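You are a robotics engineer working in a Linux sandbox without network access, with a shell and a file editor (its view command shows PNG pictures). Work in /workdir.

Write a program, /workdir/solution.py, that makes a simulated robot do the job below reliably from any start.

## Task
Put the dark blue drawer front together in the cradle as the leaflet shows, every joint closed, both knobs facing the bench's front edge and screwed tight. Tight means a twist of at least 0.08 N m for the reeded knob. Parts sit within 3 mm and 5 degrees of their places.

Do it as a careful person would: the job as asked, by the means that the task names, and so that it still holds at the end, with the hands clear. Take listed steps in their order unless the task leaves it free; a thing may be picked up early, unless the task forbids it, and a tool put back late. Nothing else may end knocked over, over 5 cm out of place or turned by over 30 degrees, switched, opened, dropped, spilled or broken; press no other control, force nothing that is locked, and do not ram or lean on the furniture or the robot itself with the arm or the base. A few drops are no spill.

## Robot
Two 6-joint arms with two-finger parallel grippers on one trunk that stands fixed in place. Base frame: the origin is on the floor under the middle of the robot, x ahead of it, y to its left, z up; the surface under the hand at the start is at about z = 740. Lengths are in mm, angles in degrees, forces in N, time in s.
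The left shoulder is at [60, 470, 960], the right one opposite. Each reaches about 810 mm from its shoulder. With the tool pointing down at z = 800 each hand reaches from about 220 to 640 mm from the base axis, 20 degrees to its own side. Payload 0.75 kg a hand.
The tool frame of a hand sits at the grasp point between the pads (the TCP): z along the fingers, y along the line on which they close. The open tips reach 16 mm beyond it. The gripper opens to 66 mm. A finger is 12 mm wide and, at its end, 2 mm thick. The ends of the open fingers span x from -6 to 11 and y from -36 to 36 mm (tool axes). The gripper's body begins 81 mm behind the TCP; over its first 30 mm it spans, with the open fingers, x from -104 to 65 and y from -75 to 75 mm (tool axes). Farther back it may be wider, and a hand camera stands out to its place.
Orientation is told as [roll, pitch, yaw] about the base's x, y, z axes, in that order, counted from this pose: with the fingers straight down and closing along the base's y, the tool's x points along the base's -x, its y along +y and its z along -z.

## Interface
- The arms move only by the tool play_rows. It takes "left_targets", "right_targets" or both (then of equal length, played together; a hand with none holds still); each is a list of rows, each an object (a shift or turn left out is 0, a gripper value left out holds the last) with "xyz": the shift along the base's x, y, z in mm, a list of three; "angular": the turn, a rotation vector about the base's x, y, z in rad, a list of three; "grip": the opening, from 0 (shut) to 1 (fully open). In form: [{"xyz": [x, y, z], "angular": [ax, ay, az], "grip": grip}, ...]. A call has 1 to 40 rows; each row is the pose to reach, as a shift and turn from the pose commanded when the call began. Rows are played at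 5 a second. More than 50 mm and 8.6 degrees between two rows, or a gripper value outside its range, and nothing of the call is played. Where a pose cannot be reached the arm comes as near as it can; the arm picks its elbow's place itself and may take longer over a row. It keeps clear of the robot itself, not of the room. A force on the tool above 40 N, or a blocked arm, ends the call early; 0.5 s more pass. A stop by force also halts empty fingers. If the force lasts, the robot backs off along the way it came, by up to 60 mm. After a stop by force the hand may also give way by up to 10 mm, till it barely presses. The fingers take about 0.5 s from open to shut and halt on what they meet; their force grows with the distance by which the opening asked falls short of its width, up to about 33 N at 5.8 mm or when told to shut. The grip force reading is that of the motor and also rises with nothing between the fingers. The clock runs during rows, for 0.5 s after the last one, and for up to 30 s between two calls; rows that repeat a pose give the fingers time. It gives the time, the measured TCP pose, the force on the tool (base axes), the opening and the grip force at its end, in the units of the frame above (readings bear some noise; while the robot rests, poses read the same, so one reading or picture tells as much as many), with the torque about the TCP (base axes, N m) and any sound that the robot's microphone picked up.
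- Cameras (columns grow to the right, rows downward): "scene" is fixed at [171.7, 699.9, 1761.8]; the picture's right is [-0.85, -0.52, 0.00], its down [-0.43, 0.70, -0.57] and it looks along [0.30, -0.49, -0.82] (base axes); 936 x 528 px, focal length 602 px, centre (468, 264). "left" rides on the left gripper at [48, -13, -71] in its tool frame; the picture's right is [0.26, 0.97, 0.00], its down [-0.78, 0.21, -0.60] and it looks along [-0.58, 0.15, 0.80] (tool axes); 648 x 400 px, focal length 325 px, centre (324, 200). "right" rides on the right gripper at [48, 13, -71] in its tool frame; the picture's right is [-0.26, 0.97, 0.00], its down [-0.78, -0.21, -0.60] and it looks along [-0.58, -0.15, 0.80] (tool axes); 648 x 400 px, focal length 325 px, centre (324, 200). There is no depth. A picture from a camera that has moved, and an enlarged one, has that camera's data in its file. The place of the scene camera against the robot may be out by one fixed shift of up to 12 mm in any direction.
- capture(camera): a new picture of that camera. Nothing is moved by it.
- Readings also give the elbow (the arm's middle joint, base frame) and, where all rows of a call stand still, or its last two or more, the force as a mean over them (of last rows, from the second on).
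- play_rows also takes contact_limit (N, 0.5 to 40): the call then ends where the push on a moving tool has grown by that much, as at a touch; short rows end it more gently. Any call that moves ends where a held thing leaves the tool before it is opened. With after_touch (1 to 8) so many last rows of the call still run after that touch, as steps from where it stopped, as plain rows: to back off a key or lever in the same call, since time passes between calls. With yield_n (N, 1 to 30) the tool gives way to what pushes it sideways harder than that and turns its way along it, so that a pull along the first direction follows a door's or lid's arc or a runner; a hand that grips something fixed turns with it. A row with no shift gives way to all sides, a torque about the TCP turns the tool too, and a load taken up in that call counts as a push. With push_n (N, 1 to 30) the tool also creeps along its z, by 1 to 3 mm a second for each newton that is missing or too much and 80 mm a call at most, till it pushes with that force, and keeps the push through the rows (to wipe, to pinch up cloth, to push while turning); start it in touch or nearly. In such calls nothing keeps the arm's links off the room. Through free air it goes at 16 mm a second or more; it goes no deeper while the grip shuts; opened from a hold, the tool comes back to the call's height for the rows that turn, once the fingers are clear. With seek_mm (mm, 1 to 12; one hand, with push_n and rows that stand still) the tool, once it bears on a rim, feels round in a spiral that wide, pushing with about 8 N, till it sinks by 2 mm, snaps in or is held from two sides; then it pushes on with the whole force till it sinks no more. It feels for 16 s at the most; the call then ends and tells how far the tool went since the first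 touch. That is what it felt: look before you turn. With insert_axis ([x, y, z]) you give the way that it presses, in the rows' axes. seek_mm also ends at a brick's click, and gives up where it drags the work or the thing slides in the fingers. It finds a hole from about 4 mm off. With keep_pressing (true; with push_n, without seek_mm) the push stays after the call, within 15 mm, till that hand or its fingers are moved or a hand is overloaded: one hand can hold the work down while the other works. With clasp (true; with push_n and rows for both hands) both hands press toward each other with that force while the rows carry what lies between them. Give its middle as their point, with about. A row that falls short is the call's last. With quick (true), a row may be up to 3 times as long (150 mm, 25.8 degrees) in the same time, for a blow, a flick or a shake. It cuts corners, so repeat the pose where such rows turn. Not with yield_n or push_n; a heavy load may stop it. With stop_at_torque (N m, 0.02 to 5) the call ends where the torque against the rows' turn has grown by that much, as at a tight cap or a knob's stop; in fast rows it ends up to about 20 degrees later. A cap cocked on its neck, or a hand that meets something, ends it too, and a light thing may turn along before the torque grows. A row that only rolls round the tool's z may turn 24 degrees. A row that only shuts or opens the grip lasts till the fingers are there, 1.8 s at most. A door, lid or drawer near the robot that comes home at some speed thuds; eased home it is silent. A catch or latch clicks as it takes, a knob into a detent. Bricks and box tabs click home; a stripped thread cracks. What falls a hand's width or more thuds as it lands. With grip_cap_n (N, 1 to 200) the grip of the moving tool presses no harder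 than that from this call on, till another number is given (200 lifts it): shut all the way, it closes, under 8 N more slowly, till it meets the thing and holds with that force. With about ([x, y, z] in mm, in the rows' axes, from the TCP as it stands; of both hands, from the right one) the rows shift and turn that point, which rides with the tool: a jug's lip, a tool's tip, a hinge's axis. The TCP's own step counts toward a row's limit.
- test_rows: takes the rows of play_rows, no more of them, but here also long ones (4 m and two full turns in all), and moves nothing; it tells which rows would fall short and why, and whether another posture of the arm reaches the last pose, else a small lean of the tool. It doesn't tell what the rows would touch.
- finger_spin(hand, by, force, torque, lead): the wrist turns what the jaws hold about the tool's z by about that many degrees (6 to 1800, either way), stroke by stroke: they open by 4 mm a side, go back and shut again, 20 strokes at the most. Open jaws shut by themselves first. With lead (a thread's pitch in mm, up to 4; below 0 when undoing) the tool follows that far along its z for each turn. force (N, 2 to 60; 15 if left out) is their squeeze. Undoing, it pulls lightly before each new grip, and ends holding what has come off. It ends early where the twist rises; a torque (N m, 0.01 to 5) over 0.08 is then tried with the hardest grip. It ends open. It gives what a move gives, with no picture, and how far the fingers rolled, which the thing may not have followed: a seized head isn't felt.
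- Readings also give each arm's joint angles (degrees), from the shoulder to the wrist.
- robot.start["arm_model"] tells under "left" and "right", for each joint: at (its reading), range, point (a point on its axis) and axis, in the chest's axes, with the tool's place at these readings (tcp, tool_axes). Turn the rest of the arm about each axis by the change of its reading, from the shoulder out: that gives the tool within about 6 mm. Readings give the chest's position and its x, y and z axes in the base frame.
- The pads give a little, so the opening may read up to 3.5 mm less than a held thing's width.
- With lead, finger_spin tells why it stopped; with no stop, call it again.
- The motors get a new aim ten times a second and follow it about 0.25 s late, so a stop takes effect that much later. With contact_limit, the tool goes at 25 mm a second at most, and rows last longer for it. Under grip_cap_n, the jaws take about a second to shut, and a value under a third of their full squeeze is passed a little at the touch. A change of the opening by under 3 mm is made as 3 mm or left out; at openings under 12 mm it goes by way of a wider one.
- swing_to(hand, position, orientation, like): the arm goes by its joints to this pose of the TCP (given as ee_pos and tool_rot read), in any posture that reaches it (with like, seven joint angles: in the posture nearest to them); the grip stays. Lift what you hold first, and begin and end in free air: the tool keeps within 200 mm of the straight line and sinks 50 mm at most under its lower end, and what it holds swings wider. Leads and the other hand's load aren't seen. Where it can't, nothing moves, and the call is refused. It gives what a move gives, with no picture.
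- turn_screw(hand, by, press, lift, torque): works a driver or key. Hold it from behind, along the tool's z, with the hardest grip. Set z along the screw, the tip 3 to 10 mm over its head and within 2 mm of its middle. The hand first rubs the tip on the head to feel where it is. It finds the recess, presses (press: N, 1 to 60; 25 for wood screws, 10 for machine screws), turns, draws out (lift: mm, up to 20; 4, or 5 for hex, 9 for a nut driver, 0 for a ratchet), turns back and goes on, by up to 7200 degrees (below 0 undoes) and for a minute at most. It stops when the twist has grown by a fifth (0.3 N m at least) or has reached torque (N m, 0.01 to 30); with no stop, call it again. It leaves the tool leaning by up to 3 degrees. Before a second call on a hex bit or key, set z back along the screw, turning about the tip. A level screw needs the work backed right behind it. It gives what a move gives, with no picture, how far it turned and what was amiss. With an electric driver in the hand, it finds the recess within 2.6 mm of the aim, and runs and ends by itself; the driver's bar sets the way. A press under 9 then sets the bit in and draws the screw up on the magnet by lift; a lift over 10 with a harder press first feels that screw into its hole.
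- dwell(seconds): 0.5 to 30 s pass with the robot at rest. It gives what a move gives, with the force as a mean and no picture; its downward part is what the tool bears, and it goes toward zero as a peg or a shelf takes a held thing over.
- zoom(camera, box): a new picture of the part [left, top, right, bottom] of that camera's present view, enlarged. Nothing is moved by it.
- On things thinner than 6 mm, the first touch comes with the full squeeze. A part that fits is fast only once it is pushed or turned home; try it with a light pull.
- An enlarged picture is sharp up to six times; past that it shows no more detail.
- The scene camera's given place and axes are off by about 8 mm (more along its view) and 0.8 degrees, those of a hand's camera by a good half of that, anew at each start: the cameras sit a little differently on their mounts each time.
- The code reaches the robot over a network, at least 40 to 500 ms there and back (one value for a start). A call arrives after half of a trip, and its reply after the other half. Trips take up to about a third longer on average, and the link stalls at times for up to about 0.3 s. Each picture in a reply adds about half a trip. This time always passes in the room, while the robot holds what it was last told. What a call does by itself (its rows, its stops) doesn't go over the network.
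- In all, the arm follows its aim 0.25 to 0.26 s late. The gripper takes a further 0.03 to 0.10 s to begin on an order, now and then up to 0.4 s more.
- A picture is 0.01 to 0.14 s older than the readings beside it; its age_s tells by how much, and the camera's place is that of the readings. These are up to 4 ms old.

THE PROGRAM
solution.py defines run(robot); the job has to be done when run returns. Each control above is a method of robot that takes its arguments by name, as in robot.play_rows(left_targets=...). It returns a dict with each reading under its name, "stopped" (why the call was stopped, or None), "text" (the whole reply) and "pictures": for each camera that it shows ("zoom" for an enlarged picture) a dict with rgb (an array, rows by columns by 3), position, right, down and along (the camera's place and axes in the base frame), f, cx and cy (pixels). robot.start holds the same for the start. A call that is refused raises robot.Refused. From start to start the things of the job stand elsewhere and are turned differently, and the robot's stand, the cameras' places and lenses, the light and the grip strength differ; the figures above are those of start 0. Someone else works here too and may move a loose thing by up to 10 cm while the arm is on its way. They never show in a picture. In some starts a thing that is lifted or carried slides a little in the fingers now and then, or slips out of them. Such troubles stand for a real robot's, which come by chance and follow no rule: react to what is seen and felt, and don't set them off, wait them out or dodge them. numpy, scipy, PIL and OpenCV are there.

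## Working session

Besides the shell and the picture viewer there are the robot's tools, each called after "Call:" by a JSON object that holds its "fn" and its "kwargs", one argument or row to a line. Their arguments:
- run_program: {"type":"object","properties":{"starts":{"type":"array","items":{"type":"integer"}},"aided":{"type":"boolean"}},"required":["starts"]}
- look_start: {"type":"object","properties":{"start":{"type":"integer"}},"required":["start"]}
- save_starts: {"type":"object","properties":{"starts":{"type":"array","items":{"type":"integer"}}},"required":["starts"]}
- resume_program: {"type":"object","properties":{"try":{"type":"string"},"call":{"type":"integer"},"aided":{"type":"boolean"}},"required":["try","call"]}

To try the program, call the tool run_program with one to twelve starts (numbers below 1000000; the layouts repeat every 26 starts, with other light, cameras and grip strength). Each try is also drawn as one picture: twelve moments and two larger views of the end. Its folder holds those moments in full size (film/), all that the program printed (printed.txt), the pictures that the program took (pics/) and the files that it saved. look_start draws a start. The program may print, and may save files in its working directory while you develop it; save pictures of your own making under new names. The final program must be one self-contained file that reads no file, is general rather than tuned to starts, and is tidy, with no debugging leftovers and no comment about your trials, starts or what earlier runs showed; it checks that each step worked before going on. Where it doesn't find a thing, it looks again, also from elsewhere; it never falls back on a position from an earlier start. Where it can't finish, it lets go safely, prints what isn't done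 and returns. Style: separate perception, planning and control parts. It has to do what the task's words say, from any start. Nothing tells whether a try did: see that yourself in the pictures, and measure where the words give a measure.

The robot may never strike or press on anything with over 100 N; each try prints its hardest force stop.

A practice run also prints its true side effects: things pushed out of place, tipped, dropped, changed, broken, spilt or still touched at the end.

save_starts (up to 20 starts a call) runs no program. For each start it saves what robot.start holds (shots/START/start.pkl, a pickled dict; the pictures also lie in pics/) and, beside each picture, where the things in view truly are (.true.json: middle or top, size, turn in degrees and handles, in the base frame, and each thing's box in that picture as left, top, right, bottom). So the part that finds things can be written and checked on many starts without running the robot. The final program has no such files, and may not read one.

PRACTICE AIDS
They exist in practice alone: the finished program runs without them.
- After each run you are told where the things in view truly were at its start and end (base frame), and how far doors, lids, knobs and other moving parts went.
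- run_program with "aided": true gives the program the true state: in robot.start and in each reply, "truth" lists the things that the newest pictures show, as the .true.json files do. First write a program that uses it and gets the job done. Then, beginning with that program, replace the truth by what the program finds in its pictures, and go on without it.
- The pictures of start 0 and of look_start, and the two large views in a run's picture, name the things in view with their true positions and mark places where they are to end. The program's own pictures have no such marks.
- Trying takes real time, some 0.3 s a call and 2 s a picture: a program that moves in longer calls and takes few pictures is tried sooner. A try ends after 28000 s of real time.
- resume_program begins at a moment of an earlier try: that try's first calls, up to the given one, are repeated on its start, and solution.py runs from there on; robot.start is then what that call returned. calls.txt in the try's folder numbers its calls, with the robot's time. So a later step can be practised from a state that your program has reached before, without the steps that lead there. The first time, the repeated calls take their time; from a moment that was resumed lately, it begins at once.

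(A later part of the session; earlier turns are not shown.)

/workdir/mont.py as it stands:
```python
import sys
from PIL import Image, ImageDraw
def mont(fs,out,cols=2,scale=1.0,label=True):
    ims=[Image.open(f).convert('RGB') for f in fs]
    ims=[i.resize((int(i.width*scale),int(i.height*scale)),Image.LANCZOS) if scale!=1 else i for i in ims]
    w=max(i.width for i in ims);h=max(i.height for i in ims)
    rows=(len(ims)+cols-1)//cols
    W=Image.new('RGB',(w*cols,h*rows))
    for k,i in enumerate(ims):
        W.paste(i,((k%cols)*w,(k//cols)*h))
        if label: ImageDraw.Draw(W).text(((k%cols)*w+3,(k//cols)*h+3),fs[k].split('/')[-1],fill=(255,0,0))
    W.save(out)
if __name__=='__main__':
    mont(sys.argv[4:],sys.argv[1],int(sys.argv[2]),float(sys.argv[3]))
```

```bash
cd /workdir; cat dev/c_edges.py dev/y_debug.py dev/z_run.py; cat exp/p1.py exp/q1.py exp/s1.py; cat exp/off.py | head -120
```

```text
# ======================================================================================
# Perception: pictures, and the edges that a model should show in them
# ======================================================================================


class Picture:
    """A picture as brightness, warmth (red less blue) and green, in units of the bench's brightness."""

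    def __init__(self, raw, balance=None):
        rgb = raw["rgb"].astype(np.float32)
        sparse = rgb[::4, ::4].reshape(-1, 3)
        level = sparse.mean(1)
        if balance is None:
            light = sparse[(level >= np.percentile(level, 75)) & (sparse.max(1) < 252)]
            balance = np.median(light / light.mean(1, keepdims=True), axis=0) if len(light) else np.ones(3)
        self.balance = balance
        mix = np.array([[1 / 3, 1 / 3, 1 / 3], [1, 0, -1], [-0.5, 1, -0.5]]) / balance
        mix /= max(np.percentile(level, 90), 110)
        self.channels = cv2.GaussianBlur(cv2.transform(rgb, mix.astype(np.float32)), (0, 0), 0.7)
        self.f, self.centre = raw["f"], np.array([raw["cx"], raw["cy"]]) - 0.5
        self.size = np.array(rgb.shape[1::-1])

    def pixels(self, camera, points):
        """Where points appear for a camera pose, and their depths."""
        local = (np.asarray(points) - camera[:3, 3]) @ camera[:3, :3]
        return self.f * local[..., :2] / np.maximum(local[..., 2:], 1e-3) + self.centre, local[..., 2]

    def rays(self, camera, pixels):
        """The lines of sight through pixels, scaled to a depth of 1."""
        flat = (pixels - self.centre) / self.f
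        return np.concatenate([flat, np.ones_like(flat[..., :1])], axis=-1) @ camera[:3, :3].T

    def shows(self, pixels, margin=0):
        return np.all((pixels >= margin) & (pixels <= self.size - 1 - margin), axis=-1)

    def read(self, pixels):
        return cv2.remap(self.channels, pixels.astype(np.float32), None, cv2.INTER_LINEAR,
                         borderMode=cv2.BORDER_REPLICATE)


def first_hits(eye, rays, placed):
    """For rays from the eye: the depth, body number, solid number and material of what each meets first."""
    depth = np.full(len(rays), np.inf)
    body, part, material = np.full((3, len(rays)), -1)
    directions = unit(rays)
    for b, (T, shape) in enumerate(placed):
        origin = (eye - T[:3, 3]) @ T[:3, :3]
        local = None
        for k, solid in enumerate(shape.solids):
            to_centre = T[:3, :3] @ (solid.centre - origin)
            beyond = to_centre @ to_centre - solid.radius ** 2
            near = np.flatnonzero(directions @ to_centre > (np.sqrt(beyond) if beyond > 0 else -np.inf))
            if not len(near):
                continue
            if local is None:
                local = rays @ T[:3, :3]
            slope = solid.planes[:, :3] @ local[near].T
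            slope[slope == 0] = 1e-12
            t = -(solid.planes[:, :3] @ origin + solid.planes[:, 3])[:, None] / slope
            enter = np.where(slope < 0, t, -np.inf).max(0)
            hit = (enter < np.where(slope > 0, t, np.inf).min(0)) & (enter > 0) & (enter < depth[near])
            near = near[hit]
            depth[near], body[near], part[near], material[near] = enter[hit], b, k, solid.material
    return depth, body, part, material


class Edges:
    """Points on the visible edges of some bodies in one picture, and what the picture shows across them."""

    CANDIDATES = 3

    def __init__(self, picture, camera, placed, wanted, spacing):
        self.picture = picture
        rows = np.vstack([np.zeros((0, 12))] + [self._sample(camera, *placed[b], b, spacing) for b in wanted])
        self.local, points, tangents = rows[:, 0:3], rows[:, 3:6], rows[:, 6:9]
        self.body, solid, crease = rows[:, 9].astype(int), rows[:, 10].astype(int), rows[:, 11] > 0
        self.pixels, self.depth = picture.pixels(camera, points)
        along = unit(picture.pixels(camera, points + 0.1 * tangents)[0] - self.pixels)
        self.normal = np.c_[along[:, 1], -along[:, 0]]
        keep = self._classify(camera, placed, points, solid, crease)
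        for name in ("local", "body", "pixels", "depth", "normal", "weights", "blur", "firm", "sure"):
            setattr(self, name, getattr(self, name)[keep])

    def _sample(self, camera, T, shape, number, spacing):
        """Rows of local point, point, tangent, body, solid and crease flag, evenly spaced in the picture."""
        picture = self.picture
        relative = inverse(camera) @ T
        sight = unit(inverse(relative)[:3, 3] - (shape.starts + shape.ends) / 2)
        a, b = (sight * shape.normal_a).sum(1), (sight * shape.normal_b).sum(1)
        shown = np.where((a > b)[:, None], shape.normal_a, shape.normal_b)
        mirroring = (np.abs(shown).max(1) > 0.999) & (np.maximum(a, b) < 0.17) & (np.maximum(a, b) > 0.03) & shape.glossy
        chosen = np.flatnonzero(np.where(shape.is_crease, np.minimum(a, b) > 0.08, (a * b < 0) & ~mirroring))
        flip = np.sign((cross(shape.normal_a + shape.normal_b, shape.ends - shape.starts) * -sight).sum(1))[chosen]
        start, end = shape.starts[chosen], shape.ends[chosen]
        p, q = apply(relative, start), apply(relative, end)
        low, high = -picture.centre / picture.f, (picture.size - 1 - picture.centre) / picture.f
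        walls = np.array([[1, 0, -low[0]], [0, 1, -low[1]], [-1, 0, high[0]], [0, -1, high[1]]])
        dp, dq = p @ walls.T, q @ walls.T
        crossing = dp / np.where(dp == dq, 1e-12, dp - dq)
        t0, t1 = np.where(dp < 0, crossing, 0).max(1), np.where(dq < 0, crossing, 1).min(1)
        inside = (t0 < t1) & ~((dp < 0) & (dq < 0)).any(1)
        p, q = p + t0[:, None] * (q - p), p + t1[:, None] * (q - p)
        zp, zq = np.maximum(p[:, 2], 1e-3), np.maximum(q[:, 2], 1e-3)
        length = picture.f * np.linalg.norm(p[:, :2] / zp[:, None] - q[:, :2] / zq[:, None], axis=1)
        count = np.where(inside, length / spacing + (chosen * 0.618) % 1, 0).astype(int)
        edge = np.repeat(np.arange(len(count)), count)
        s = (np.arange(len(edge)) - np.repeat(np.cumsum(count) - count, count) + 0.5) / count[edge]
        s = s * zp[edge] / (s * zp[edge] + (1 - s) * zq[edge])
        span = (end - start)[edge]
        local = start[edge] + (t0[edge] + s * (t1 - t0)[edge])[:, None] * span
        tangents = unit(span) @ T[:3, :3].T * np.where(flip[edge] < 0, -1, 1)[:, None]
        return np.c_[local, apply(T, local), tangents, np.full(len(edge), number),
                     shape.owner[chosen][edge], shape.is_crease[chosen][edge]]

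    def _classify(self, camera, placed, points, solid, crease):
        """Finds what lies on both sides of each point, and from that the change of colour to expect."""
        n = len(points)
        side = np.vstack([self.pixels - 1.5 * self.normal, self.pixels + 3.0 * self.normal])
        depth, body, part, material = first_hits(camera[:3, 3], self.picture.rays(camera, side), placed)
        own = (body == np.tile(self.body, 2)) & (part == np.tile(solid, 2))
        inner, outer, behind = material[:n], material[n:], depth[n:] - self.depth
        slack = 2 + 8 * self.depth / self.picture.f
        keep = own[:n] & self.picture.shows(self.pixels, 3) & np.where(crease, own[n:], behind > -slack)
        keep &= crease | (inner != outer) | (behind > 5)
        self.weights = CONTRAST[inner, outer]
        self.firm = self.weights.any(1) | (crease & (inner == BRASS))
        keep &= self.firm | np.isin(inner, (PAINT, WOOD))
        self.blur = np.where(self.firm, np.where(inner == BRASS, 0.15, 0.08), np.where(crease, 0.5, 0.3))
        self.blur[(behind < slack) & ~crease] = 0.4
        self.sure = self.firm & (outer != ROBOT) & ~((outer == WOOD) & (behind < 45)) & ((inner != ROBOT) | (outer != PAINT))
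        return keep

    def strength(self, change, level):
        """How well changes of colour about some levels (one row of each for each point) agree with the expected ones."""
        light = level[..., :1] + 0.08
        change = change / light
        change[..., 1:] -= change[..., :1] * level[..., 1:] / light
        expected = np.einsum("nkc,nc->nk", change, self.weights)
        return np.where(self.weights.any(1)[:, None], expected, np.hypot(0.6 * change[..., 0], change[..., 1]))

    def agreement(self, shifts, width):
        """How well all points together lie on edges of some width, for each column of their shifts."""
        places, half = self.pixels[:, None] + shifts, self.normal[:, None] * width
        outer, inner = self.picture.read(places + half), self.picture.read(places - half)
        return np.clip(self.strength(outer - inner, (outer + inner) / 2), 0, np.where(self.firm, 0.3, 0.1)[:, None]).sum(0)

    def search(self, reach, spacing):
        """Finds the clearest few edges within reach (pixels) along each point's normal."""
        steps = np.arange(-reach - 4, reach + 5)
        line = self.pixels[:, None] + steps[:, None] * self.normal[:, None]
        along = (self.normal[:, ::-1] * (1, -1))[:, None] * min(spacing / 4, 2.0)
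        profile = sum(self.picture.read(line + k * along) for k in (-1, 0, 1)) / 3
        response = self.strength(profile[:, 4:-2] - profile[:, 2:-4], (profile[:, 6:] + profile[:, :-6]) / 2)
        before, here, after = response[:, :-2], response[:, 1:-1], response[:, 2:]
        peak = (here >= before) & (here > after) & (here > 0.04) & self.picture.shows(line[:, 4:-4], 1)
        score = np.where(peak, here, 0)
        best = np.argsort(-score, axis=1)[:, :self.CANDIDATES]
        fraction = 0.5 * (after - before) / np.maximum(2 * here - before - after, 1e-6)
        self.offsets = np.take_along_axis(steps[4:-4] + np.clip(fraction, -0.5, 0.5), best, 1)
        score = np.take_along_axis(score, best, 1)
        self.scores = np.minimum(score / 0.14, 1) * score / np.maximum(score[:, :1], 1e-6)

    def linearise(self, camera, poses):
        """Each point's shift in the picture since it was sampled, and the twist rates of both its coordinates."""
        points = np.zeros_like(self.local)
        for b in np.unique(self.body):
            points[self.body == b] = apply(poses[b], self.local[self.body == b])
        pixels, depth = self.picture.pixels(camera, points)
        flat = (pixels - self.picture.centre) / self.picture.f
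        rate = (camera[:3, :2].T - flat[:, :, None] * camera[:3, 2]) * (self.picture.f / depth)[:, None, None]
        return pixels - self.pixels, np.concatenate([cross(points[:, None], rate), rate], axis=-1)

    def misfit(self, shift, tolerance):
        """The way from each point to its likeliest edge, in pixels, and how far that edge is trusted."""
        ways = self.offsets - (shift * self.normal).sum(1)[:, None]
        trust = self.scores / (1 + (ways / tolerance[:, None]) ** 2) ** 2
        best = trust.argmax(1)[:, None]
        return np.take_along_axis(ways, best, 1)[:, 0], np.take_along_axis(trust, best, 1)[:, 0]



# ---- development only ----
import glob, io, pickle, re, sys, time
np.set_printoptions(precision=1, suppress=True, linewidth=220)
G = globals()
def _registry():
    R = {}
    for k, v in G.items():
        if isinstance(v, type) and v.__module__ == G["__name__"]: R["c:" + k] = v
        elif isinstance(v, Kind): R["k:" + k] = v; R["s:" + k] = v.shape
        elif isinstance(v, Shape): R["h:" + k] = v
    for k, v in FINGERS.items(): R[f"f:{k}"] = v
    R["robot"] = G.get("ROBOT_NOW", R)
    return R
def dumps(obj):
    ids = {id(v): k for k, v in _registry().items()}
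    f = io.BytesIO(); p = pickle.Pickler(f); p.persistent_id = lambda o: ids.get(id(o)); p.dump(obj); return f.getvalue()
def loads(b):
    R = _registry(); u = pickle.Unpickler(io.BytesIO(b)); u.persistent_load = R.__getitem__; return u.load()
class Counting:
    def __init__(self, robot):
        self._r, self.start, self.Refused, self.n, self.last = robot, robot.start, robot.Refused, 0, robot.start; self.time = robot.start['time']
    def __getattr__(self, name):
        def call(**kw):
            self.n += 1; self.last = r = getattr(self._r, name)(**kw); self.time = r.get('time', self.time)
            if "truth" in r:
                tt = r["truth"]; TRUTH["raw"] = tt
                if name in ("capture", "zoom"): TRUTH["now"] = (TRUTH.get("now", []) if TRUTH.get("n") == self.n - 1 else []) + [x for x in tt if "centre" in x]; TRUTH["n"] = self.n
            if r.get("stopped") or name in ("finger_spin",) or re.search("sound|hear|crack|click|thud", r["text"]): say("  !", name, r.get("stopped"), "|", " ".join(l for l in r["text"].split("\n") if not re.match(r"(left|right|time|chest)", l))[:420])
            return r
        return call
def say(*a):
    r = G.get("ROBOT_NOW")
    if not r: return print(*a)
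    with open("log.txt", "a") as f: print("[%d %.0f]" % (r.n, r.time), *a, file=f)
def overlay(rgb, E, gam=0.7):
    im = np.ascontiguousarray((255 * (rgb / 255.) ** gam).astype(np.uint8))
    for e in E:
        t = e.misfit(np.zeros_like(e.pixels), np.full(len(e.pixels), 1.5))[1] if hasattr(e, "offsets") else np.ones(len(e.pixels))
        for u, n, tt, f in zip(e.pixels, e.normal, t, e.firm):
            c = ((0, 255, 0) if f else (0, 220, 255)) if tt > 0.2 else (255, 0, 0)
            tn = np.array([n[1], -n[0]]) * 2
            cv2.line(im, tuple((16 * (u - tn)).astype(int).tolist()), tuple((16 * (u + tn)).astype(int).tolist()), c, 1, cv2.LINE_AA, 4)
    return im
def wrap(cls, name):
    def deco(f):
        old = getattr(cls, name); setattr(cls, name, lambda *a, **k: f(old, *a, **k))
    return deco
@wrap(Scene, "view")
def _(old, self, camera, raw, *a, **k):
    v = old(self, camera, raw, *a, **k); v.picture.rgb = raw["rgb"]; v.picture.info = {k: x for k, x in raw.items() if k != "rgb"}
    v.picture.call = G["ROBOT_NOW"].n if "ROBOT_NOW" in G else 0
    return v
def draw(scene, views):
    ims = []
    for v in views:
        f = Fit(scene.belief, [v.with_bodies(scene.bodies())], [t.frame for t in scene.things]); f._sample()
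        for e in f.edges: e.search(4, 9)
        im = overlay(v.picture.rgb, f.edges); ims.append(cv2.resize(im, None, fx=400 / im.shape[0], fy=400 / im.shape[0], interpolation=cv2.INTER_AREA))
    return np.hstack(ims)
def stash(tag, scene, views, extra=None):
    keep = [(v.picture.rgb, v.picture.channels) for v in views]
    for v in views: v.picture.rgb = v.picture.channels = None
    open(f"{tag}.pkl", "wb").write(dumps((scene, views, extra)))
    for v, k in zip(views, keep): v.picture.rgb, v.picture.channels = k
def describe(scene):
    return " ".join("%s%s" % (t.kind.name[:2] + t.name.split()[1], scene.pose(t)[:3, 3].round().astype(int)) for t in scene.things)
SUP = []
@wrap(Scene, "fit")
def _(old, self, views, things, *a):
    f = old(self, views, things, *a); c = sum(f.counts.values(), np.zeros(2)); SUP.append("%d/%d" % tuple(c)); return f
TRUTH = {}
def errs(scene, watched):
    tr = TRUTH.get("now")
    if not tr: return ""
    def err(t):
        c = apply(scene.pose(t), (t.kind.probes.min(0) + t.kind.probes.max(0)) / 2)
        m = min(tr, key=lambda x: np.linalg.norm(np.array(x["centre"]) - c)); return c - m["centre"]
    ref = [t for t in scene.things if t.placed and t.kind is RAIL][:1]
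    return "ERR " + " ".join(str(err(t) - (err(ref[0]) if ref and t is not ref[0] else 0)) for t in watched)
@wrap(Scene, "track")
def _(old, self, views, watched):
    if "ROBOT_NOW" not in G: return old(self, views, watched)
    n = G["ROBOT_NOW"].n; stash(f"look{n:04d}", self, views, watched); before = {t: self.pose(t) for t in self.things}; held = {t: self.belief.values[t.name] for t in watched}
    SUP.clear(); r = old(self, views, watched)
    cv2.imwrite(f"look{n:04d}.jpg", draw(self, views)[..., ::-1])
    gone = [t.name for t in before if t not in self.things]
    say("    look", " ".join("%s d%.1f/%.1f" % (t.name, gap(held[t], self.belief.values[t.name])[0], gap(held[t], self.belief.values[t.name])[1] / DEG) for t in watched), " ".join(SUP), "LOST" * bool(r), "GONE %s" % gone if gone else "", errs(self, watched))
    return r
@wrap(Scene, "survey")
def _(old, self, views):
    if "ROBOT_NOW" not in G: return old(self, views)
    n = G["ROBOT_NOW"].n; stash(f"survey{n:04d}", self, views); t0 = time.process_time()
    r = old(self, views); say("survey tied", len(r), "of", len(views), describe(self), self.missing(), "%.0fs" % (time.process_time() - t0))
    return r
def checkpoint(job):
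    r = G["ROBOT_NOW"]
    if "time" not in r.last: r.dwell(seconds=0.5)
    say("checkpoint"); open("state%04d_t%.2f.pkl" % (r.n, r.last["time"]), "wb").write(dumps(job))
def restore(robot):
    """The job as it was saved at the moment that this run resumes."""
    G["ROBOT_NOW"] = r = Counting(robot)
    if robot.start["time"] > 0:
        start = os.getcwd().split("start")[-1].split("_")[0]
        f = sorted(glob.glob("/workdir/runs/*start%s*/state*_t%.2f.pkl" % (start, robot.start["time"])))[-1]
        r.n = int(f.split("state")[-1][:4]); print("resumed", f)
        return r, loads(open(f, "rb").read())
    return r, None
def gd(g): return 'w%d at%s z%s x%s'%(g.width,g.tool[:3,3].round(),g.tool[:3,2].round(1),g.tool[:3,0].round(1))
@wrap(Fitter,"pick")
def _(old,self,thing,o):
    say("PICK",thing.name,o.arm.hand,gd(o.grasp),"cost %.1f"%o.cost,"q",(o.arm.q/DEG).round(),getattr(o,'slot',None) and o.slot.title); old(self,thing,o); say("  held",gd(self.grasp_of(thing)),"width",self.scene.opening[o.arm.hand])
@wrap(Fitter,"pass_on")
def _(old,self,thing,o):
    say("PASS",thing.name,gd(o.grasp),"cost %.1f"%o.cost,o.pose[:3,3]); old(self,thing,o); say("  held",gd(self.grasp_of(thing)),"width",self.scene.opening[thing.holder])
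@wrap(Fitter,"lay_down")
def _(old,self,thing,o):
    say("LAY",thing.name,o.pose[:3,3],"cost %.1f"%o.cost); old(self,thing,o)
@wrap(Fitter,"insert")
def _(old,self,slot,thing,o):
    say("INSERT",slot.title,thing.holder,"cost %.1f"%o.cost,"q",(o.arm.q/DEG).round()); return old(self,slot,thing,o)
@wrap(Fitter,"offsets")
def _(old,self,slot,thing,*a):
    r=old(self,slot,thing,*a); K=slot.socket(self.scene.pose); T=inverse(K)@self.scene.pose(thing); B=inverse(self.scene.pose(self.scene.cradle))@K
    say("    lift %.1f..%.1f aside %.1f"%(r[0].min(),r[0].max(),r[1].max()),(T[:3,3]-slot.offset[:3,3]),"rot",rotation_vector(T[:3,:3]@slot.offset[:3,:3].T)/DEG,"lean %.1f"%(np.arcsin(B[0,2])/DEG),"F",np.array(self.arms.reply[thing.holder+"_ft_force"]).round() if thing.holder else ""); return r
@wrap(Fitter,"step_in")
def _(old,self,slot,thing,entry,nudge):
    say("  STEP",slot.title,entry,nudge); return old(self,slot,thing,entry,nudge)
@wrap(Fitter,"push_home")
def _(old,self,slot,thing,force):
    say("  PUSH",slot.title,force); return old(self,slot,thing,force)
@wrap(Fitter,"twist")
def _(old,self,hand,moves,sq):
    r=old(self,hand,moves,sq); say("  twist",[(o,round(a/DEG)) for o,a in moves],sq,"%.2f"%r,self.scene.opening[hand],self.arms.reply[hand+"_ee_pos"]); return r
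@wrap(Fitter,"pull_tight")
def _(old,self,*a):
    r=old(self,*a); say("TIGHT",r); return r
@wrap(Fitter,"reseat")
def _(old,self,slot):
    say("RESEAT",slot.title); return old(self,slot)
@wrap(Fitter,"tighten")
def _(old,self,slot,rail):
    say("TIGHTEN",slot.title); return old(self,slot,rail)
@wrap(Fitter,"steady")
def _(old,self,o,rail,cams):
    say("STEADY",o.arm.hand,gd(o.grasp),"cost %.1f"%o.cost); old(self,o,rail,cams); S=self.scene; h=o.arm.hand
    say("  steady miss",(S.tool(h)-rail.nominal(S.pose(S.cradle))@o.grasp.tool)[:3,3],"F",self.arms.reply[h+"_ft_force"])
@wrap(Job,"inspect")
def _(old,self):
    r=old(self); c=self.scene.pose(self.scene.cradle)
    say("INSPECT",[s.title for s in r]," ".join(str((inverse(c)@self.scene.pose(s.thing))[:3,3]-s.nominal(np.eye(4))[:3,3]) for s in self.slots if s.thing))
    say("  TRUE",sorted({(x["name"].split()[-1][:2],*map(int,x["centre"])) for x in TRUTH.get("now",[]) if x["name"]!="leaflet"})); return r
@wrap(Job,"advance")
def _(old,self):
    if self.scene.things: checkpoint(self)
    return old(self)
@wrap(Job,"recover")
def _(old,self,trouble):
    import traceback
    say("SETBACK",repr(trouble)[:110],[f.name for f in traceback.extract_tb(trouble.__traceback__) if f.name not in ("<lambda>","_")][2:]); return old(self,trouble)
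@wrap(Fitter,"centre_on")
def _(old,self,hand,slot):
    r=old(self,hand,slot); S=self.scene; say("  knob lift %.1f at"%r,apply(inverse(slot.nominal(S.pose(S.cradle))),S.pose(slot.thing)[:3,3]),"true",sorted({(x["name"].split()[-1][:2],*map(int,x["centre"])) for x in TRUTH.get("now",[]) if x["name"].split()[-1] in ("panel","knob","rail")}),"F other",self.arms.reply[other(hand)+"_ft_force"]); return r
def upgrade(job):
    """Brings a job that was saved by older code up to date."""
    if not hasattr(job,"top"):
        new=assembly()
        for a,b in zip(sum(job.steps,[]),sum(new,[])): b.thing,b.fast=a.thing,getattr(a,"fast",bool(a.thing))
        job.steps=new; job.slots=[s for st in new[1:] for s in st]; job.top=new[-2][0]; job.faults=[]; job.moved=set(); job.steadying=None
        for t in job.scene.things:
            if t.grasp: t.grasp.planned=True
    for k,v in dict(failures=0,corrections=0,stale=False).items(): job.__dict__.setdefault(k,v)
    return job
def run(robot):
    import traceback
    robot,job=restore(robot)
    try:
        job=upgrade(job or Job(robot)); job.SETBACKS=7; job.PIECES_OF_WORK=36
        job.carry_out(); say("END",job.report()); print(job.report())
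    except Exception:
        say("CRASH",traceback.format_exc()[-900:]); print(traceback.format_exc().strip().split("\n")[-1]); checkpoint(job)
# why can a part not be picked: p1.py run_start state thingname
import sys; sys.path.insert(0,'/workdir/exp')
from off import *
job=upgrade(loads(open(glob.glob(f'runs/{sys.argv[1]}/state{sys.argv[2]}*')[0],'rb').read()))
S=job.scene; t=[t for t in S.things if t.name==sys.argv[3]][0]; sp=job.space(); T=S.pose(t); P=Planner(sp,t)
print(T[:3,3],'shift',{h:S.belief.values[h][10:] for h in SIDE},'back',np.interp(T[1,3],sp.YS,sp.back))
print('picks',[(o.arm.hand,gd(o.grasp),round(o.cost,1)) for o in P.picks(T)][:4])
rows=[]
for h in SIDE:
    for g in GRASPS[t.family]:
        arm=P.arms[h].holding(g.opening); tools=g.approach(T)+[shifted(T@g.tool,45*EZ)]
        qs=[joint_angles(h,shifted(x,-arm.shift)) for x in tools]
        if qs[0] is None or (T@g.tool)[2,2]>0: continue
        out=max(np.max(np.maximum(USUAL_LOW-q,q-USUAL_HIGH)) if q is not None else 9 for q in qs)/DEG
        cl=P.space.with_thing(t,T).clearance(arm.at(qs[0]))
        rows.append((max(out,0)+np.maximum(AT_WORK-cl,0)[:2].sum(),h,gd(g),(qs[0]/DEG).round(),round(out),cl[:2].round(1)))
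for r in sorted(rows,key=lambda r:r[0])[:6]: print(*r[1:])
# what would the job do next from a checkpoint (no motion; picks are taken as done)
import sys; sys.path.insert(0,'/workdir/exp')
from off import *
class Stop(Exception): pass
def stop(name,fmt):
    def f(self,*a): print('  ',name,fmt(self,*a)); raise Stop
    setattr(Fitter if hasattr(Fitter,name) else Job,name,f)
stop('lay_down',lambda s,t,o:(t.name,o.pose[:3,3].round(),'cost %.1f'%o.cost)); stop('insert',lambda s,sl,t,o:(sl.title,t.holder,'%.1f'%o.cost))
stop('pass_on',lambda s,t,o:(t.name,'%.1f'%o.cost)); stop('survey',lambda s:''); stop('reseat',lambda s,sl:sl.title); stop('inspect',lambda s:'')
def tight(self,slot,rail):
    a,b=screwing(self.space(),slot,rail.thing,self.scene.pose(self.scene.cradle)); return slot.title,a and (a.arm.hand,'%.1f'%a.cost,(a.at.q/DEG).round()),b and (gd(b.grasp),'%.1f'%b.cost)
stop('tighten',tight)
def pick(self,t,o):
    print('   pick',t.name,self.scene.pose(t)[:3,3].round(),o.arm.hand,gd(o.grasp),'%.1f'%o.cost); S=self.scene; t.holder,t.grasp=o.arm.hand,o.grasp; S.attach(t,S.tools[t.holder],o.grasp.hold,spread(1,1))
Fitter.pick=pick
Job.advance=Job.advance.__closure__[1].cell_contents if False else Job.advance
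G['checkpoint']=lambda job:None
import off; off.checkpoint=lambda job:None
for a in sys.argv[1:]:
    s,n=a.split('/'); f=glob.glob('/workdir/runs/%s_start%s/state%s*'%(os.environ.get('RUN','018'),s,n))[0]; job=upgrade(loads(open(f,'rb').read())); job.failures=0; job.stale=False
    if os.environ.get('BARE'):
        for t in job.scene.loose():
            if t.kind is not PANEL: pass
        job.bare[BenchMap.cells(np.array([[280.,0]]))[0,0]:BenchMap.cells(np.array([[420.,0]]))[0,0],200:330]=1
    print(a,[t.name for t in job.scene.things if t.holder]); t0=time.time()
    try: job.advance()
    except Stop: pass
    except Setback as e: print('   SETBACK',e)
    print('   %.1fs'%(time.time()-t0))
import sys; sys.path.insert(0,'/workdir/exp')
from off import *
S,V,_=load(sys.argv[1]); s=int(sys.argv[1].split('start')[1].split('/')[0])
old=Scene._try
def tr(self,views,family,kind,T):
    r=old(self,views,family,kind,T); print('  try',len(views),family,T[:3,3].round(),'->',r[2][:3,3].round(),'%.2f'%r[0]); return r
if len(sys.argv)>2: Scene._try=tr
t0=time.time(); tied=S.survey(V); print(len(tied),len(V),'%.1fs'%(time.time()-t0),compare(S,s),S.missing())
f=S.fit(tied,S.things,False); print([(t.name,'%.2f/%d'%f.support(t.frame)) for t in S.things])
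sheet([draw(S,[v]) for v in V],3)
import os,sys,pickle,json,time,glob
for f in sorted(glob.glob('/workdir/'+os.environ.get('DEV','dev')+'/[a-y]_*.py')): exec(compile(open(f).read(),f,'exec'))
np.set_printoptions(precision=2,suppress=True,linewidth=190)
def overlay_k(rgb,E,shift=None,k=1,gam=0.7):
    im=cv2.resize((255*(rgb/255.)**gam).astype(np.uint8),None,fx=k,fy=k,interpolation=cv2.INTER_CUBIC)
    for e in E:
        sh=np.zeros_like(e.pixels) if shift is None else shift
        if hasattr(e,'offsets'): w,t=e.misfit(sh,np.full(len(sh),1.5))
        else: t=np.ones(len(sh))
        for u,n,tt,f in zip(e.pixels+sh,e.normal,t,e.firm):
            c=((0,255,0) if f else (0,220,255)) if tt>0.2 else (255,0,0)
            a=((u+0.5)*k-0.5); tn=np.array([n[1],-n[0]])*2*k
            cv2.line(im,tuple((16*(a-tn)).astype(int).tolist()),tuple((16*(a+tn)).astype(int).tolist()),c,1,cv2.LINE_AA,4)
    return im
def sheet(ims,cols,path='/tmp/a.png'):
    h=max(i.shape[0] for i in ims); w=max(i.shape[1] for i in ims)
    W=np.zeros((h*((len(ims)+cols-1)//cols),w*cols,3),np.uint8)
    for k,i in enumerate(ims): W[k//cols*h:k//cols*h+i.shape[0],k%cols*w:k%cols*w+i.shape[1]]=i
    cv2.imwrite(path,W[...,::-1])
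def truth(s):
    th={}
    for f in glob.glob(f'/workdir/shots/{s%26}/pics/*.true.json'):
        for t in json.load(open(f))['things']: th[(t['name'],tuple(t['centre']))]=t
    return [t for t in th.values() if t['name']!='leaflet']
def compare(S,s):
    tr=truth(s); o=[]
    for t in S.things:
        T=S.pose(t); c=apply(T,(t.kind.probes.min(0)+t.kind.probes.max(0))/2)
        if t.family=='cradle': o.append('cradle %s %.1f'%(T[:2,3].round(1),np.degrees(np.arctan2(T[1,0],T[0,0])))); continue
        m=min(tr,key=lambda x:np.linalg.norm(x['centre']-c)); o.append('%s/%s%s'%(t.family[:2],m['name'].split()[-1][:2],(c-m['centre']).round(0).astype(int)))
    return ' '.join(o)
def readq(r): return {h:joint_angles(h,tool_reading(r,h)) for h in SIDE},{h:r[h+'_grip_width'] for h in SIDE}

def load(path):
    """scene, views, extra of a stashed look or survey"""
    S,V,X=loads(open(path,'rb').read()); d=os.path.dirname(path)
    calls=[int(l.split()[0]) for l in open(d+'/calls.txt') if 'capture' in l or 'zoom' in l]
    files=dict(zip(calls[::-1],sorted(glob.glob(d+'/pics/*.png'),key=lambda f:int(os.path.basename(f).split('_')[0]))[::-1]))
    for v in V:
        f=[files[v.picture.call]]
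        rgb=cv2.imread(f[0])[...,::-1]; p=Picture(dict(v.picture.info,rgb=rgb),v.picture.balance); p.rgb=rgb; p.info=v.picture.info; p.call=v.picture.call; v.picture=p
    return S,V,X
```

```bash
cd /workdir; cat exp/ed.py; cat br.sh lg.sh; for r in 018 019 020; do for d in runs/${r}_start*; do echo "$d: $(grep -h SETBACK $d/log.txt | cut -c1-150 | sed 's/SETBACK//; s/Lost("the //; s/isn.t where it should be")//; s/Setback//' | head -3 | tr '\n' '|')"; done; done
```

```text
def sub(f,a,b,n=1):
    f='/workdir/dev/'+f; s=open(f).read(); assert a in s,(f,a); open(f,'w').write(s.replace(a,b,n))
def between(f,a,b,new):
    """replace from the start of a up to (not including) b; b None: to the end"""
    f='/workdir/dev/'+f; s=open(f).read(); i=s.index(a); j=len(s) if b is None else s.index(b,i+1); open(f,'w').write(s[:i]+new+s[j:])
#!/bin/bash
# br.sh NNN: brief logs of a batch
for d in /workdir/runs/$1_start*; do echo "== $(basename $d)"; grep '^\[' $d/log.txt | grep "${G:-SETBACK\|RESEAT\|STEADY\|PICK\|PASS\|LAY\|INSERT\|!\|GONE\|survey\|TIGHT\|PRESS\|INSPECT\|END\|CRASH}" | sed -E 's/ at\[.*\] cost/ c/; s/ q \[[^]]*\]//; s/(survey tied [0-9]+ of [0-9]+).*(\[[^]]*\] [0-9]+s)/\1 \2/' | cut -c1-${W:-200}; done
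#!/bin/bash
# lg.sh dir [pattern]: the log without tracebacks
grep -v '^ \|^$\|^<' /workdir/runs/$1/log.txt | grep -v checkpoint | cut -c1-${W:-170}
runs/018_start0: [144 215]  upright  ['pick', 'glide', 'follow']|[231 345]  panel  ['pick', 'close_on', 'find', 'expect']|[521 786]  knob  ['pick', 'find', 'expect']|
runs/018_start1: [242 367]  panel  ['deliver', 'insert', 'enter', 'find', 'expect']|[244 368]  panel  ['deliver', 'insert', 'find', 'expect']|[247 371]  panel  ['deliver', 'insert', 'find', 'expect']|
runs/018_start10: [446 672]  knob  ['deliver', 'insert', 'find', 'expect']|[503 793]  knob  ['deliver', 'insert', 'tighten', 'centre_on', 'find', 'expect']|[518 818]  ('the left knob is out of reach') ['retighten', 'reach']|
runs/018_start12: [433 562]  knob  ['deliver', 'insert', 'enter', 'line_up', 'find', 'expect']|[440 569]  knob  ['deliver', 'insert', 'enter', 'line_up', 'find', 'expect']|[447 578]  knob  ['deliver', 'insert', 'enter', 'line_up', 'find', 'expect']|
runs/018_start13: [194 278]  upright  ['deliver', 'insert', 'find', 'expect']|[197 280]  upright  ['deliver', 'insert', 'find', 'expect']|[200 282]  upright  ['deliver', 'insert', 'find', 'expect']|
runs/018_start17: [260 498]  ('no part for the top rail can be taken') ['choose']|[260 498]  ('no part for the top rail can be taken') ['choose']|[274 525]  ('no part for the top rail can be taken') ['choose']|
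runs/018_start2: [27 45]  ('there is no room to lay the panel down') ['make_room', 'move_aside']|[28 46]  ('there is no room to lay the panel down') ['deliver', 'move_aside']|[28 46]  ('there is no room to lay the panel down') ['deliver', 'move_aside']|
runs/018_start20: [206 282]  ('there is no room to lay the panel down') ['deliver', 'move_aside']|[207 285]  ('there is no room to lay the panel down') ['deliver', 'move_aside']|[207 285]  ('there is no room to lay the panel down') ['deliver', 'move_aside']|
runs/018_start23: [71 102]  upright  ['pick', 'close_on', 'find', 'expect']|[129 196]  ('there is no way for the right arm') ['deliver', 'pass_on', 'travel']|[194 288]  upright  ['deliver', 'insert', 'check_home', 'find', 'expect']|
runs/018_start4: [229 335]  ('there is no room to lay the panel down') ['deliver', 'move_aside']|[230 338]  ('there is no room to lay the panel down') ['deliver', 'move_aside']|[230 338]  ('there is no room to lay the panel down') ['deliver', 'move_aside']|
runs/018_start6: [39 72]  panel  ['make_room', 'move_aside', 'lay_down', 'find', 'expect']|[97 154]  upright  ['deliver', 'insert', 'travel', 'follow']|[129 204]  ('not found: upright') ['take_stock', 'survey']|
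runs/018_start9: 
runs/019_start10: [32 54]  panel  ['fill', 'clear_away', 'move_aside', 'lay_down', 'travel', 'follow']|
runs/019_start13: [143 153]  ("the left stile won't go in") ['fill', 'deliver', 'insert', 'fit', 'enter']|[222 199]  ("the left stile won't go in") ['deliver', 'insert', 'fit', 'enter']|[394 374]  ('there is no way for the right arm') ['fill', 'deliver', 'pass_on', 'travel']|
runs/019_start9: [628 963]  ('the arm was stopped: stopped in row 3 (left hand): the force on the tool passed its limit at 40 N (th ['tighten', 'screw', |[632 972]  rail  ['inspect', 'expect']|[651 1006]  rail  ['inspect', 'expect']|
runs/020_start0: 
runs/020_start1: [380 496]  knob  ['fill', 'pick', 'close_on', 'find', 'expect']|[712 1020]  ("the right arm can't reach") ['tighten', 'release', 'open_and_leave', 'glide', 'line']|
runs/020_start11: [56 90]  panel  ['fill', 'clear_away', 'pick', 'close_on', 'find', 'expect']|[121 181]  upright  ['fill', 'pick', 'find', 'expect']|[123 184]  ('the arm was stopped: stopped in row 1 (left hand): the held thing left the tool; the commanded pose i ['deliver', 'pass_on'|
runs/020_start12: 
runs/020_start17: [15 31]  upright  ['take_stock', 'identify', 'expect']|[294 527]  panel  ['fill', 'pick', 'glide', 'follow']|[370 654]  ('no part for the top rail can be taken') ['fill']|
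runs/020_start2: [23 49]  ("the groove of the rail can't be made out") ['take_stock', 'identify']|[118 186]  upright  ['fill', 'pick', 'find', 'expect']|[121 194]  upright  ['deliver', 'insert', 'find', 'expect']|
runs/020_start3: [242 362]  panel  ['fill', 'deliver', 'pass_on', 'close_on']|[243 374]  panel  ['deliver', 'move_aside', 'lay_down', 'travel', 'follow']|[326 485]  ('no part for the top rail can be taken') ['fill']|
runs/020_start4: [304 423]  rail  ['fill', 'deliver', 'pass_on', 'travel', 'follow']|
runs/020_start5: 
runs/020_start6: [21 44]  ("the groove of the rail can't be made out") ['take_stock', 'identify']|[125 173]  upright  ['fill', 'pick', 'find', 'expect']|[127 177]  ('the arm was stopped: stopped in row 1 (left hand): the held thing left the tool; the commanded pose i ['deliver', 'pass_on'|
runs/020_start7: [398 631]  knob  ['fill', 'pick', 'glide', 'follow']|[432 696]  ('not found: knob') ['take_stock', 'survey']|[467 762]  ('not found: knob') ['take_stock', 'survey']|
runs/020_start8: [338 395]  panel  ['fill', 'pick', 'glide', 'follow']|
```

```bash
cd /workdir; grep -n "" runs/020_start2/log.txt | sed -n '/\[10[0-9] /,/\[13[0-9] /p' | cut -c1-330 | head -30; sed -n 106,122p runs/020_start2/calls.txt | cut -c1-260; echo; grep "^\[12[0-9] " runs/020_start6/log.txt | cut -c1-300;  grep "^\[1[12][0-9] " runs/020_start11/log.txt | cut -c1-300
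```

```text
46:[104 165]     look rail 12 d0.8/0.6 194/216 45/46   ERR [ 8.3  0.4 -0.1]
47:[104 165]     lift -0.7..-0.5 aside 0.9 [ 0.5  0.1 -0.6] rot [-0.  -0.6  0. ] lean 0.0 F 
48:[105 166] checkpoint
49:[105 166] PICK upright 47 left w45 at[-7.  0. -8.] z[0.9 0.  0.5] x[-0.5  0.   0.9] cost 0.3 q [ 4. 38. 90. 36. 46. 89.] left stile
50:[107 176]     look upright 47 d1.2/0.1 31/31 74/75   ERR [-0.3  0.8 -0.1]
51:[109 178]     look upright 47 d0.3/0.1 12/12 89/90   ERR [-0.4  0.5 -0.1]
52:[116 184]   ! play_rows stopped in row 1 (left hand): the force on the tool passed its limit at 43 N (the readings are from after the stop); the commanded pose is now the measured one | stops so far: 1, the hardest at 43 N stopped in row 1 (left hand): the force on the tool passed its limit at 43 N (the readings are from afte
53:[118 186]     look upright 47 d0.0/0.0 24/26 0/91 38/76 39/77 36/86 29/75 35/83 7/72 9/70 LOST  ERR [-0.5  2.9 43. ]
54:[118 186] SETBACK Lost("the upright isn't where it should be") ['fill', 'pick', 'find', 'expect']
55:[119 187] checkpoint
56:[119 187] INSERT left stile left cost 0.0 q [ 55.  26. 109. -93.  47. 128.]
57:[121 194]     look upright 47 d0.0/0.0 0/0 10/76 18/78 9/69 11/80 10/56 11/73 14/64 10/61 LOST  ERR [ -3.3 158.2 127.7]
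58:[121 194] SETBACK Lost("the upright isn't where it should be") ['deliver', 'insert', 'find', 'expect']
59:[122 196] checkpoint
60:[122 196] INSERT left stile left cost 0.0 q [ 55.  26. 109. -93.  47. 128.]
61:[124 197]     look upright 47 d0.0/0.0 0/0 12/73 15/72 10/73 15/79 8/56 9/87 14/64 11/59 LOST  ERR [ -0.5 156.3 128.3]
62:[124 197] SETBACK Lost("the upright isn't where it should be") ['deliver', 'insert', 'find', 'expect']
63:[125 199] checkpoint
64:[125 199] LAY upright 47 [527.2 312.1 750. ] cost 0.7
65:[127 206]     look upright 47 d0.0/0.0 69/70 5/94 6/88 6/88 3/82 4/62 6/91 5/59 3/71 LOST  ERR [-35.9 -19.1  46.2]
66:[129 208]     look upright 47 d0.0/0.0 33/33 3/96 7/96 6/94 2/88 1/76 4/80 4/71 7/65 LOST  ERR [-33.2 -20.3  19.9]
67:[134 215]     look upright 47 d0.0/0.0 80/82 5/82 7/84 5/77 7/80 6/42 9/83 8/80 3/80 LOST  ERR [-32.2 -20.3  19.2]
106 176.3 s play_rows
107 176.3 s capture
108 177.6 s play_rows
109 177.7 s capture
110 179.0 s play_rows
111 179.8 s play_rows
112 180.6 s play_rows
113 181.4 s play_rows
114 182.1 s play_rows
115 183.0 s play_rows
116 184.0 s play_rows
117 185.7 s play_rows
118 185.8 s capture
119 187.3 s dwell
120 194.3 s play_rows
121 194.4 s capture
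122 196.0 s dwell

[120 168]     look upright 22 d0.5/0.2 69/74 67/67   ERR [ 2.1 -0.9 -1.5]
[125 173]     look upright 22 d0.0/0.0 67/82 3/70 3/63 4/66 7/77 10/70 8/77 8/84 10/89 LOST  ERR [ 0.2  0.2 40.4]
[125 173] SETBACK Lost("the upright isn't where it should be") ['fill', 'pick', 'find', 'expect']
[126 175] checkpoint
[126 175] PASS upright 22 w20 at[ 0. -6. 31.] z[ 0.   0.6 -0.8] x[0.  0.8 0.6] cost 0.7 [404.8 -70.7 893.6]
[127 177]   ! play_rows stopped in row 1 (left hand): the held thing left the tool; the commanded pose is now the measured one | stopped in row 1 (left hand): the held thing left the tool; the commanded pose is now the measured one
[127 177] SETBACK Setback('the arm was stopped: stopped in row 1 (left hand): the held thing left the tool; the commanded pose i ['deliver', 'pass_on', 'travel', 'park', 'follow']
[127 177] checkpoint
[110 159]     look upright 54 d3.3/2.5 275/294 57/58   ERR [-2.2  0.2 -0.1]
[110 159]     lift -0.1..0.2 aside 0.9 [ 3.2  0.9 -0. ] rot [-0.1  2.5  0.6] lean -2.9 F 
[111 160] checkpoint
[111 160] PICK upright 24 left w45 at[-8.  0. -4.] z[1. 0. 0.] x[0. 0. 1.] cost 2.0 q [ 5. 31. 96. -0. 52. 72.] right stile
[114 174]     look upright 24 d1.9/0.2 72/73 66/66   ERR [-3.9  0.3 -0.3]
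[116 175]     look upright 24 d0.3/0.2 49/49 76/76   ERR [-4.1  0.4 -0.3]
[121 181]     look upright 24 d0.0/0.0 48/52 15/78 16/79 5/53 16/89 12/59 16/85 13/59 14/81 LOST  ERR [-9.5  2.7 43.1]
[121 181] SETBACK Lost("the upright isn't where it should be") ['fill', 'pick', 'find', 'expect']
[122 182] checkpoint
[122 182] PASS upright 24 w20 at[ -0.   2. -36.] z[0.  0.3 0.9] x[ 0.  -0.9  0.3] cost 0.4 [451.4  37.6 868.9]
[123 184]   ! play_rows stopped in row 1 (left hand): the held thing left the tool; the commanded pose is now the measured one | stopped in row 1 (left hand): the held thing left the tool; the commanded pose is now the measured one
[123 184] SETBACK Setback('the arm was stopped: stopped in row 1 (left hand): the held thing left the tool; the commanded pose i ['deliver', 'pass_on', 'travel', 'park', 'follow']
[123 184] checkpoint
```

```bash
cd /workdir; ls runs/020_start2 | head -80 | tr '\n' ' '; python3 mont.py /tmp/a.png 2 1 runs/020_start2/look0107.jpg runs/020_start2/look0109.jpg runs/020_start2/look0118.jpg runs/020_start6/look0125.jpg
```

```text
calls.txt film film.png log.txt look0013.jpg look0013.pkl look0015.jpg look0015.pkl look0017.jpg look0017.pkl look0019.jpg look0019.pkl look0021.jpg look0021.pkl look0023.jpg look0023.pkl look0026.jpg look0026.pkl look0028.jpg look0028.pkl look0032.jpg look0032.pkl look0034.jpg look0034.pkl look0043.jpg look0043.pkl look0046.jpg look0046.pkl look0048.jpg look0048.pkl look0053.jpg look0053.pkl look0071.jpg look0071.pkl look0073.jpg look0073.pkl look0080.jpg look0080.pkl look0082.jpg look0082.pkl look0086.jpg look0086.pkl look0091.jpg look0091.pkl look0095.jpg look0095.pkl look0098.jpg look0098.pkl look0104.jpg look0104.pkl look0107.jpg look0107.pkl look0109.jpg look0109.pkl look0118.jpg look0118.pkl look0121.jpg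 look0121.pkl look0124.jpg look0124.pkl look0127.jpg look0127.pkl look0129.jpg look0129.pkl look0134.jpg look0134.pkl look0151.jpg look0151.pkl look0154.jpg look0154.pkl look0156.jpg look0156.pkl look0165.jpg look0165.pkl look0167.jpg look0167.pkl look0171.jpg look0171.pkl look0177.jpg look0177.pkl 
```

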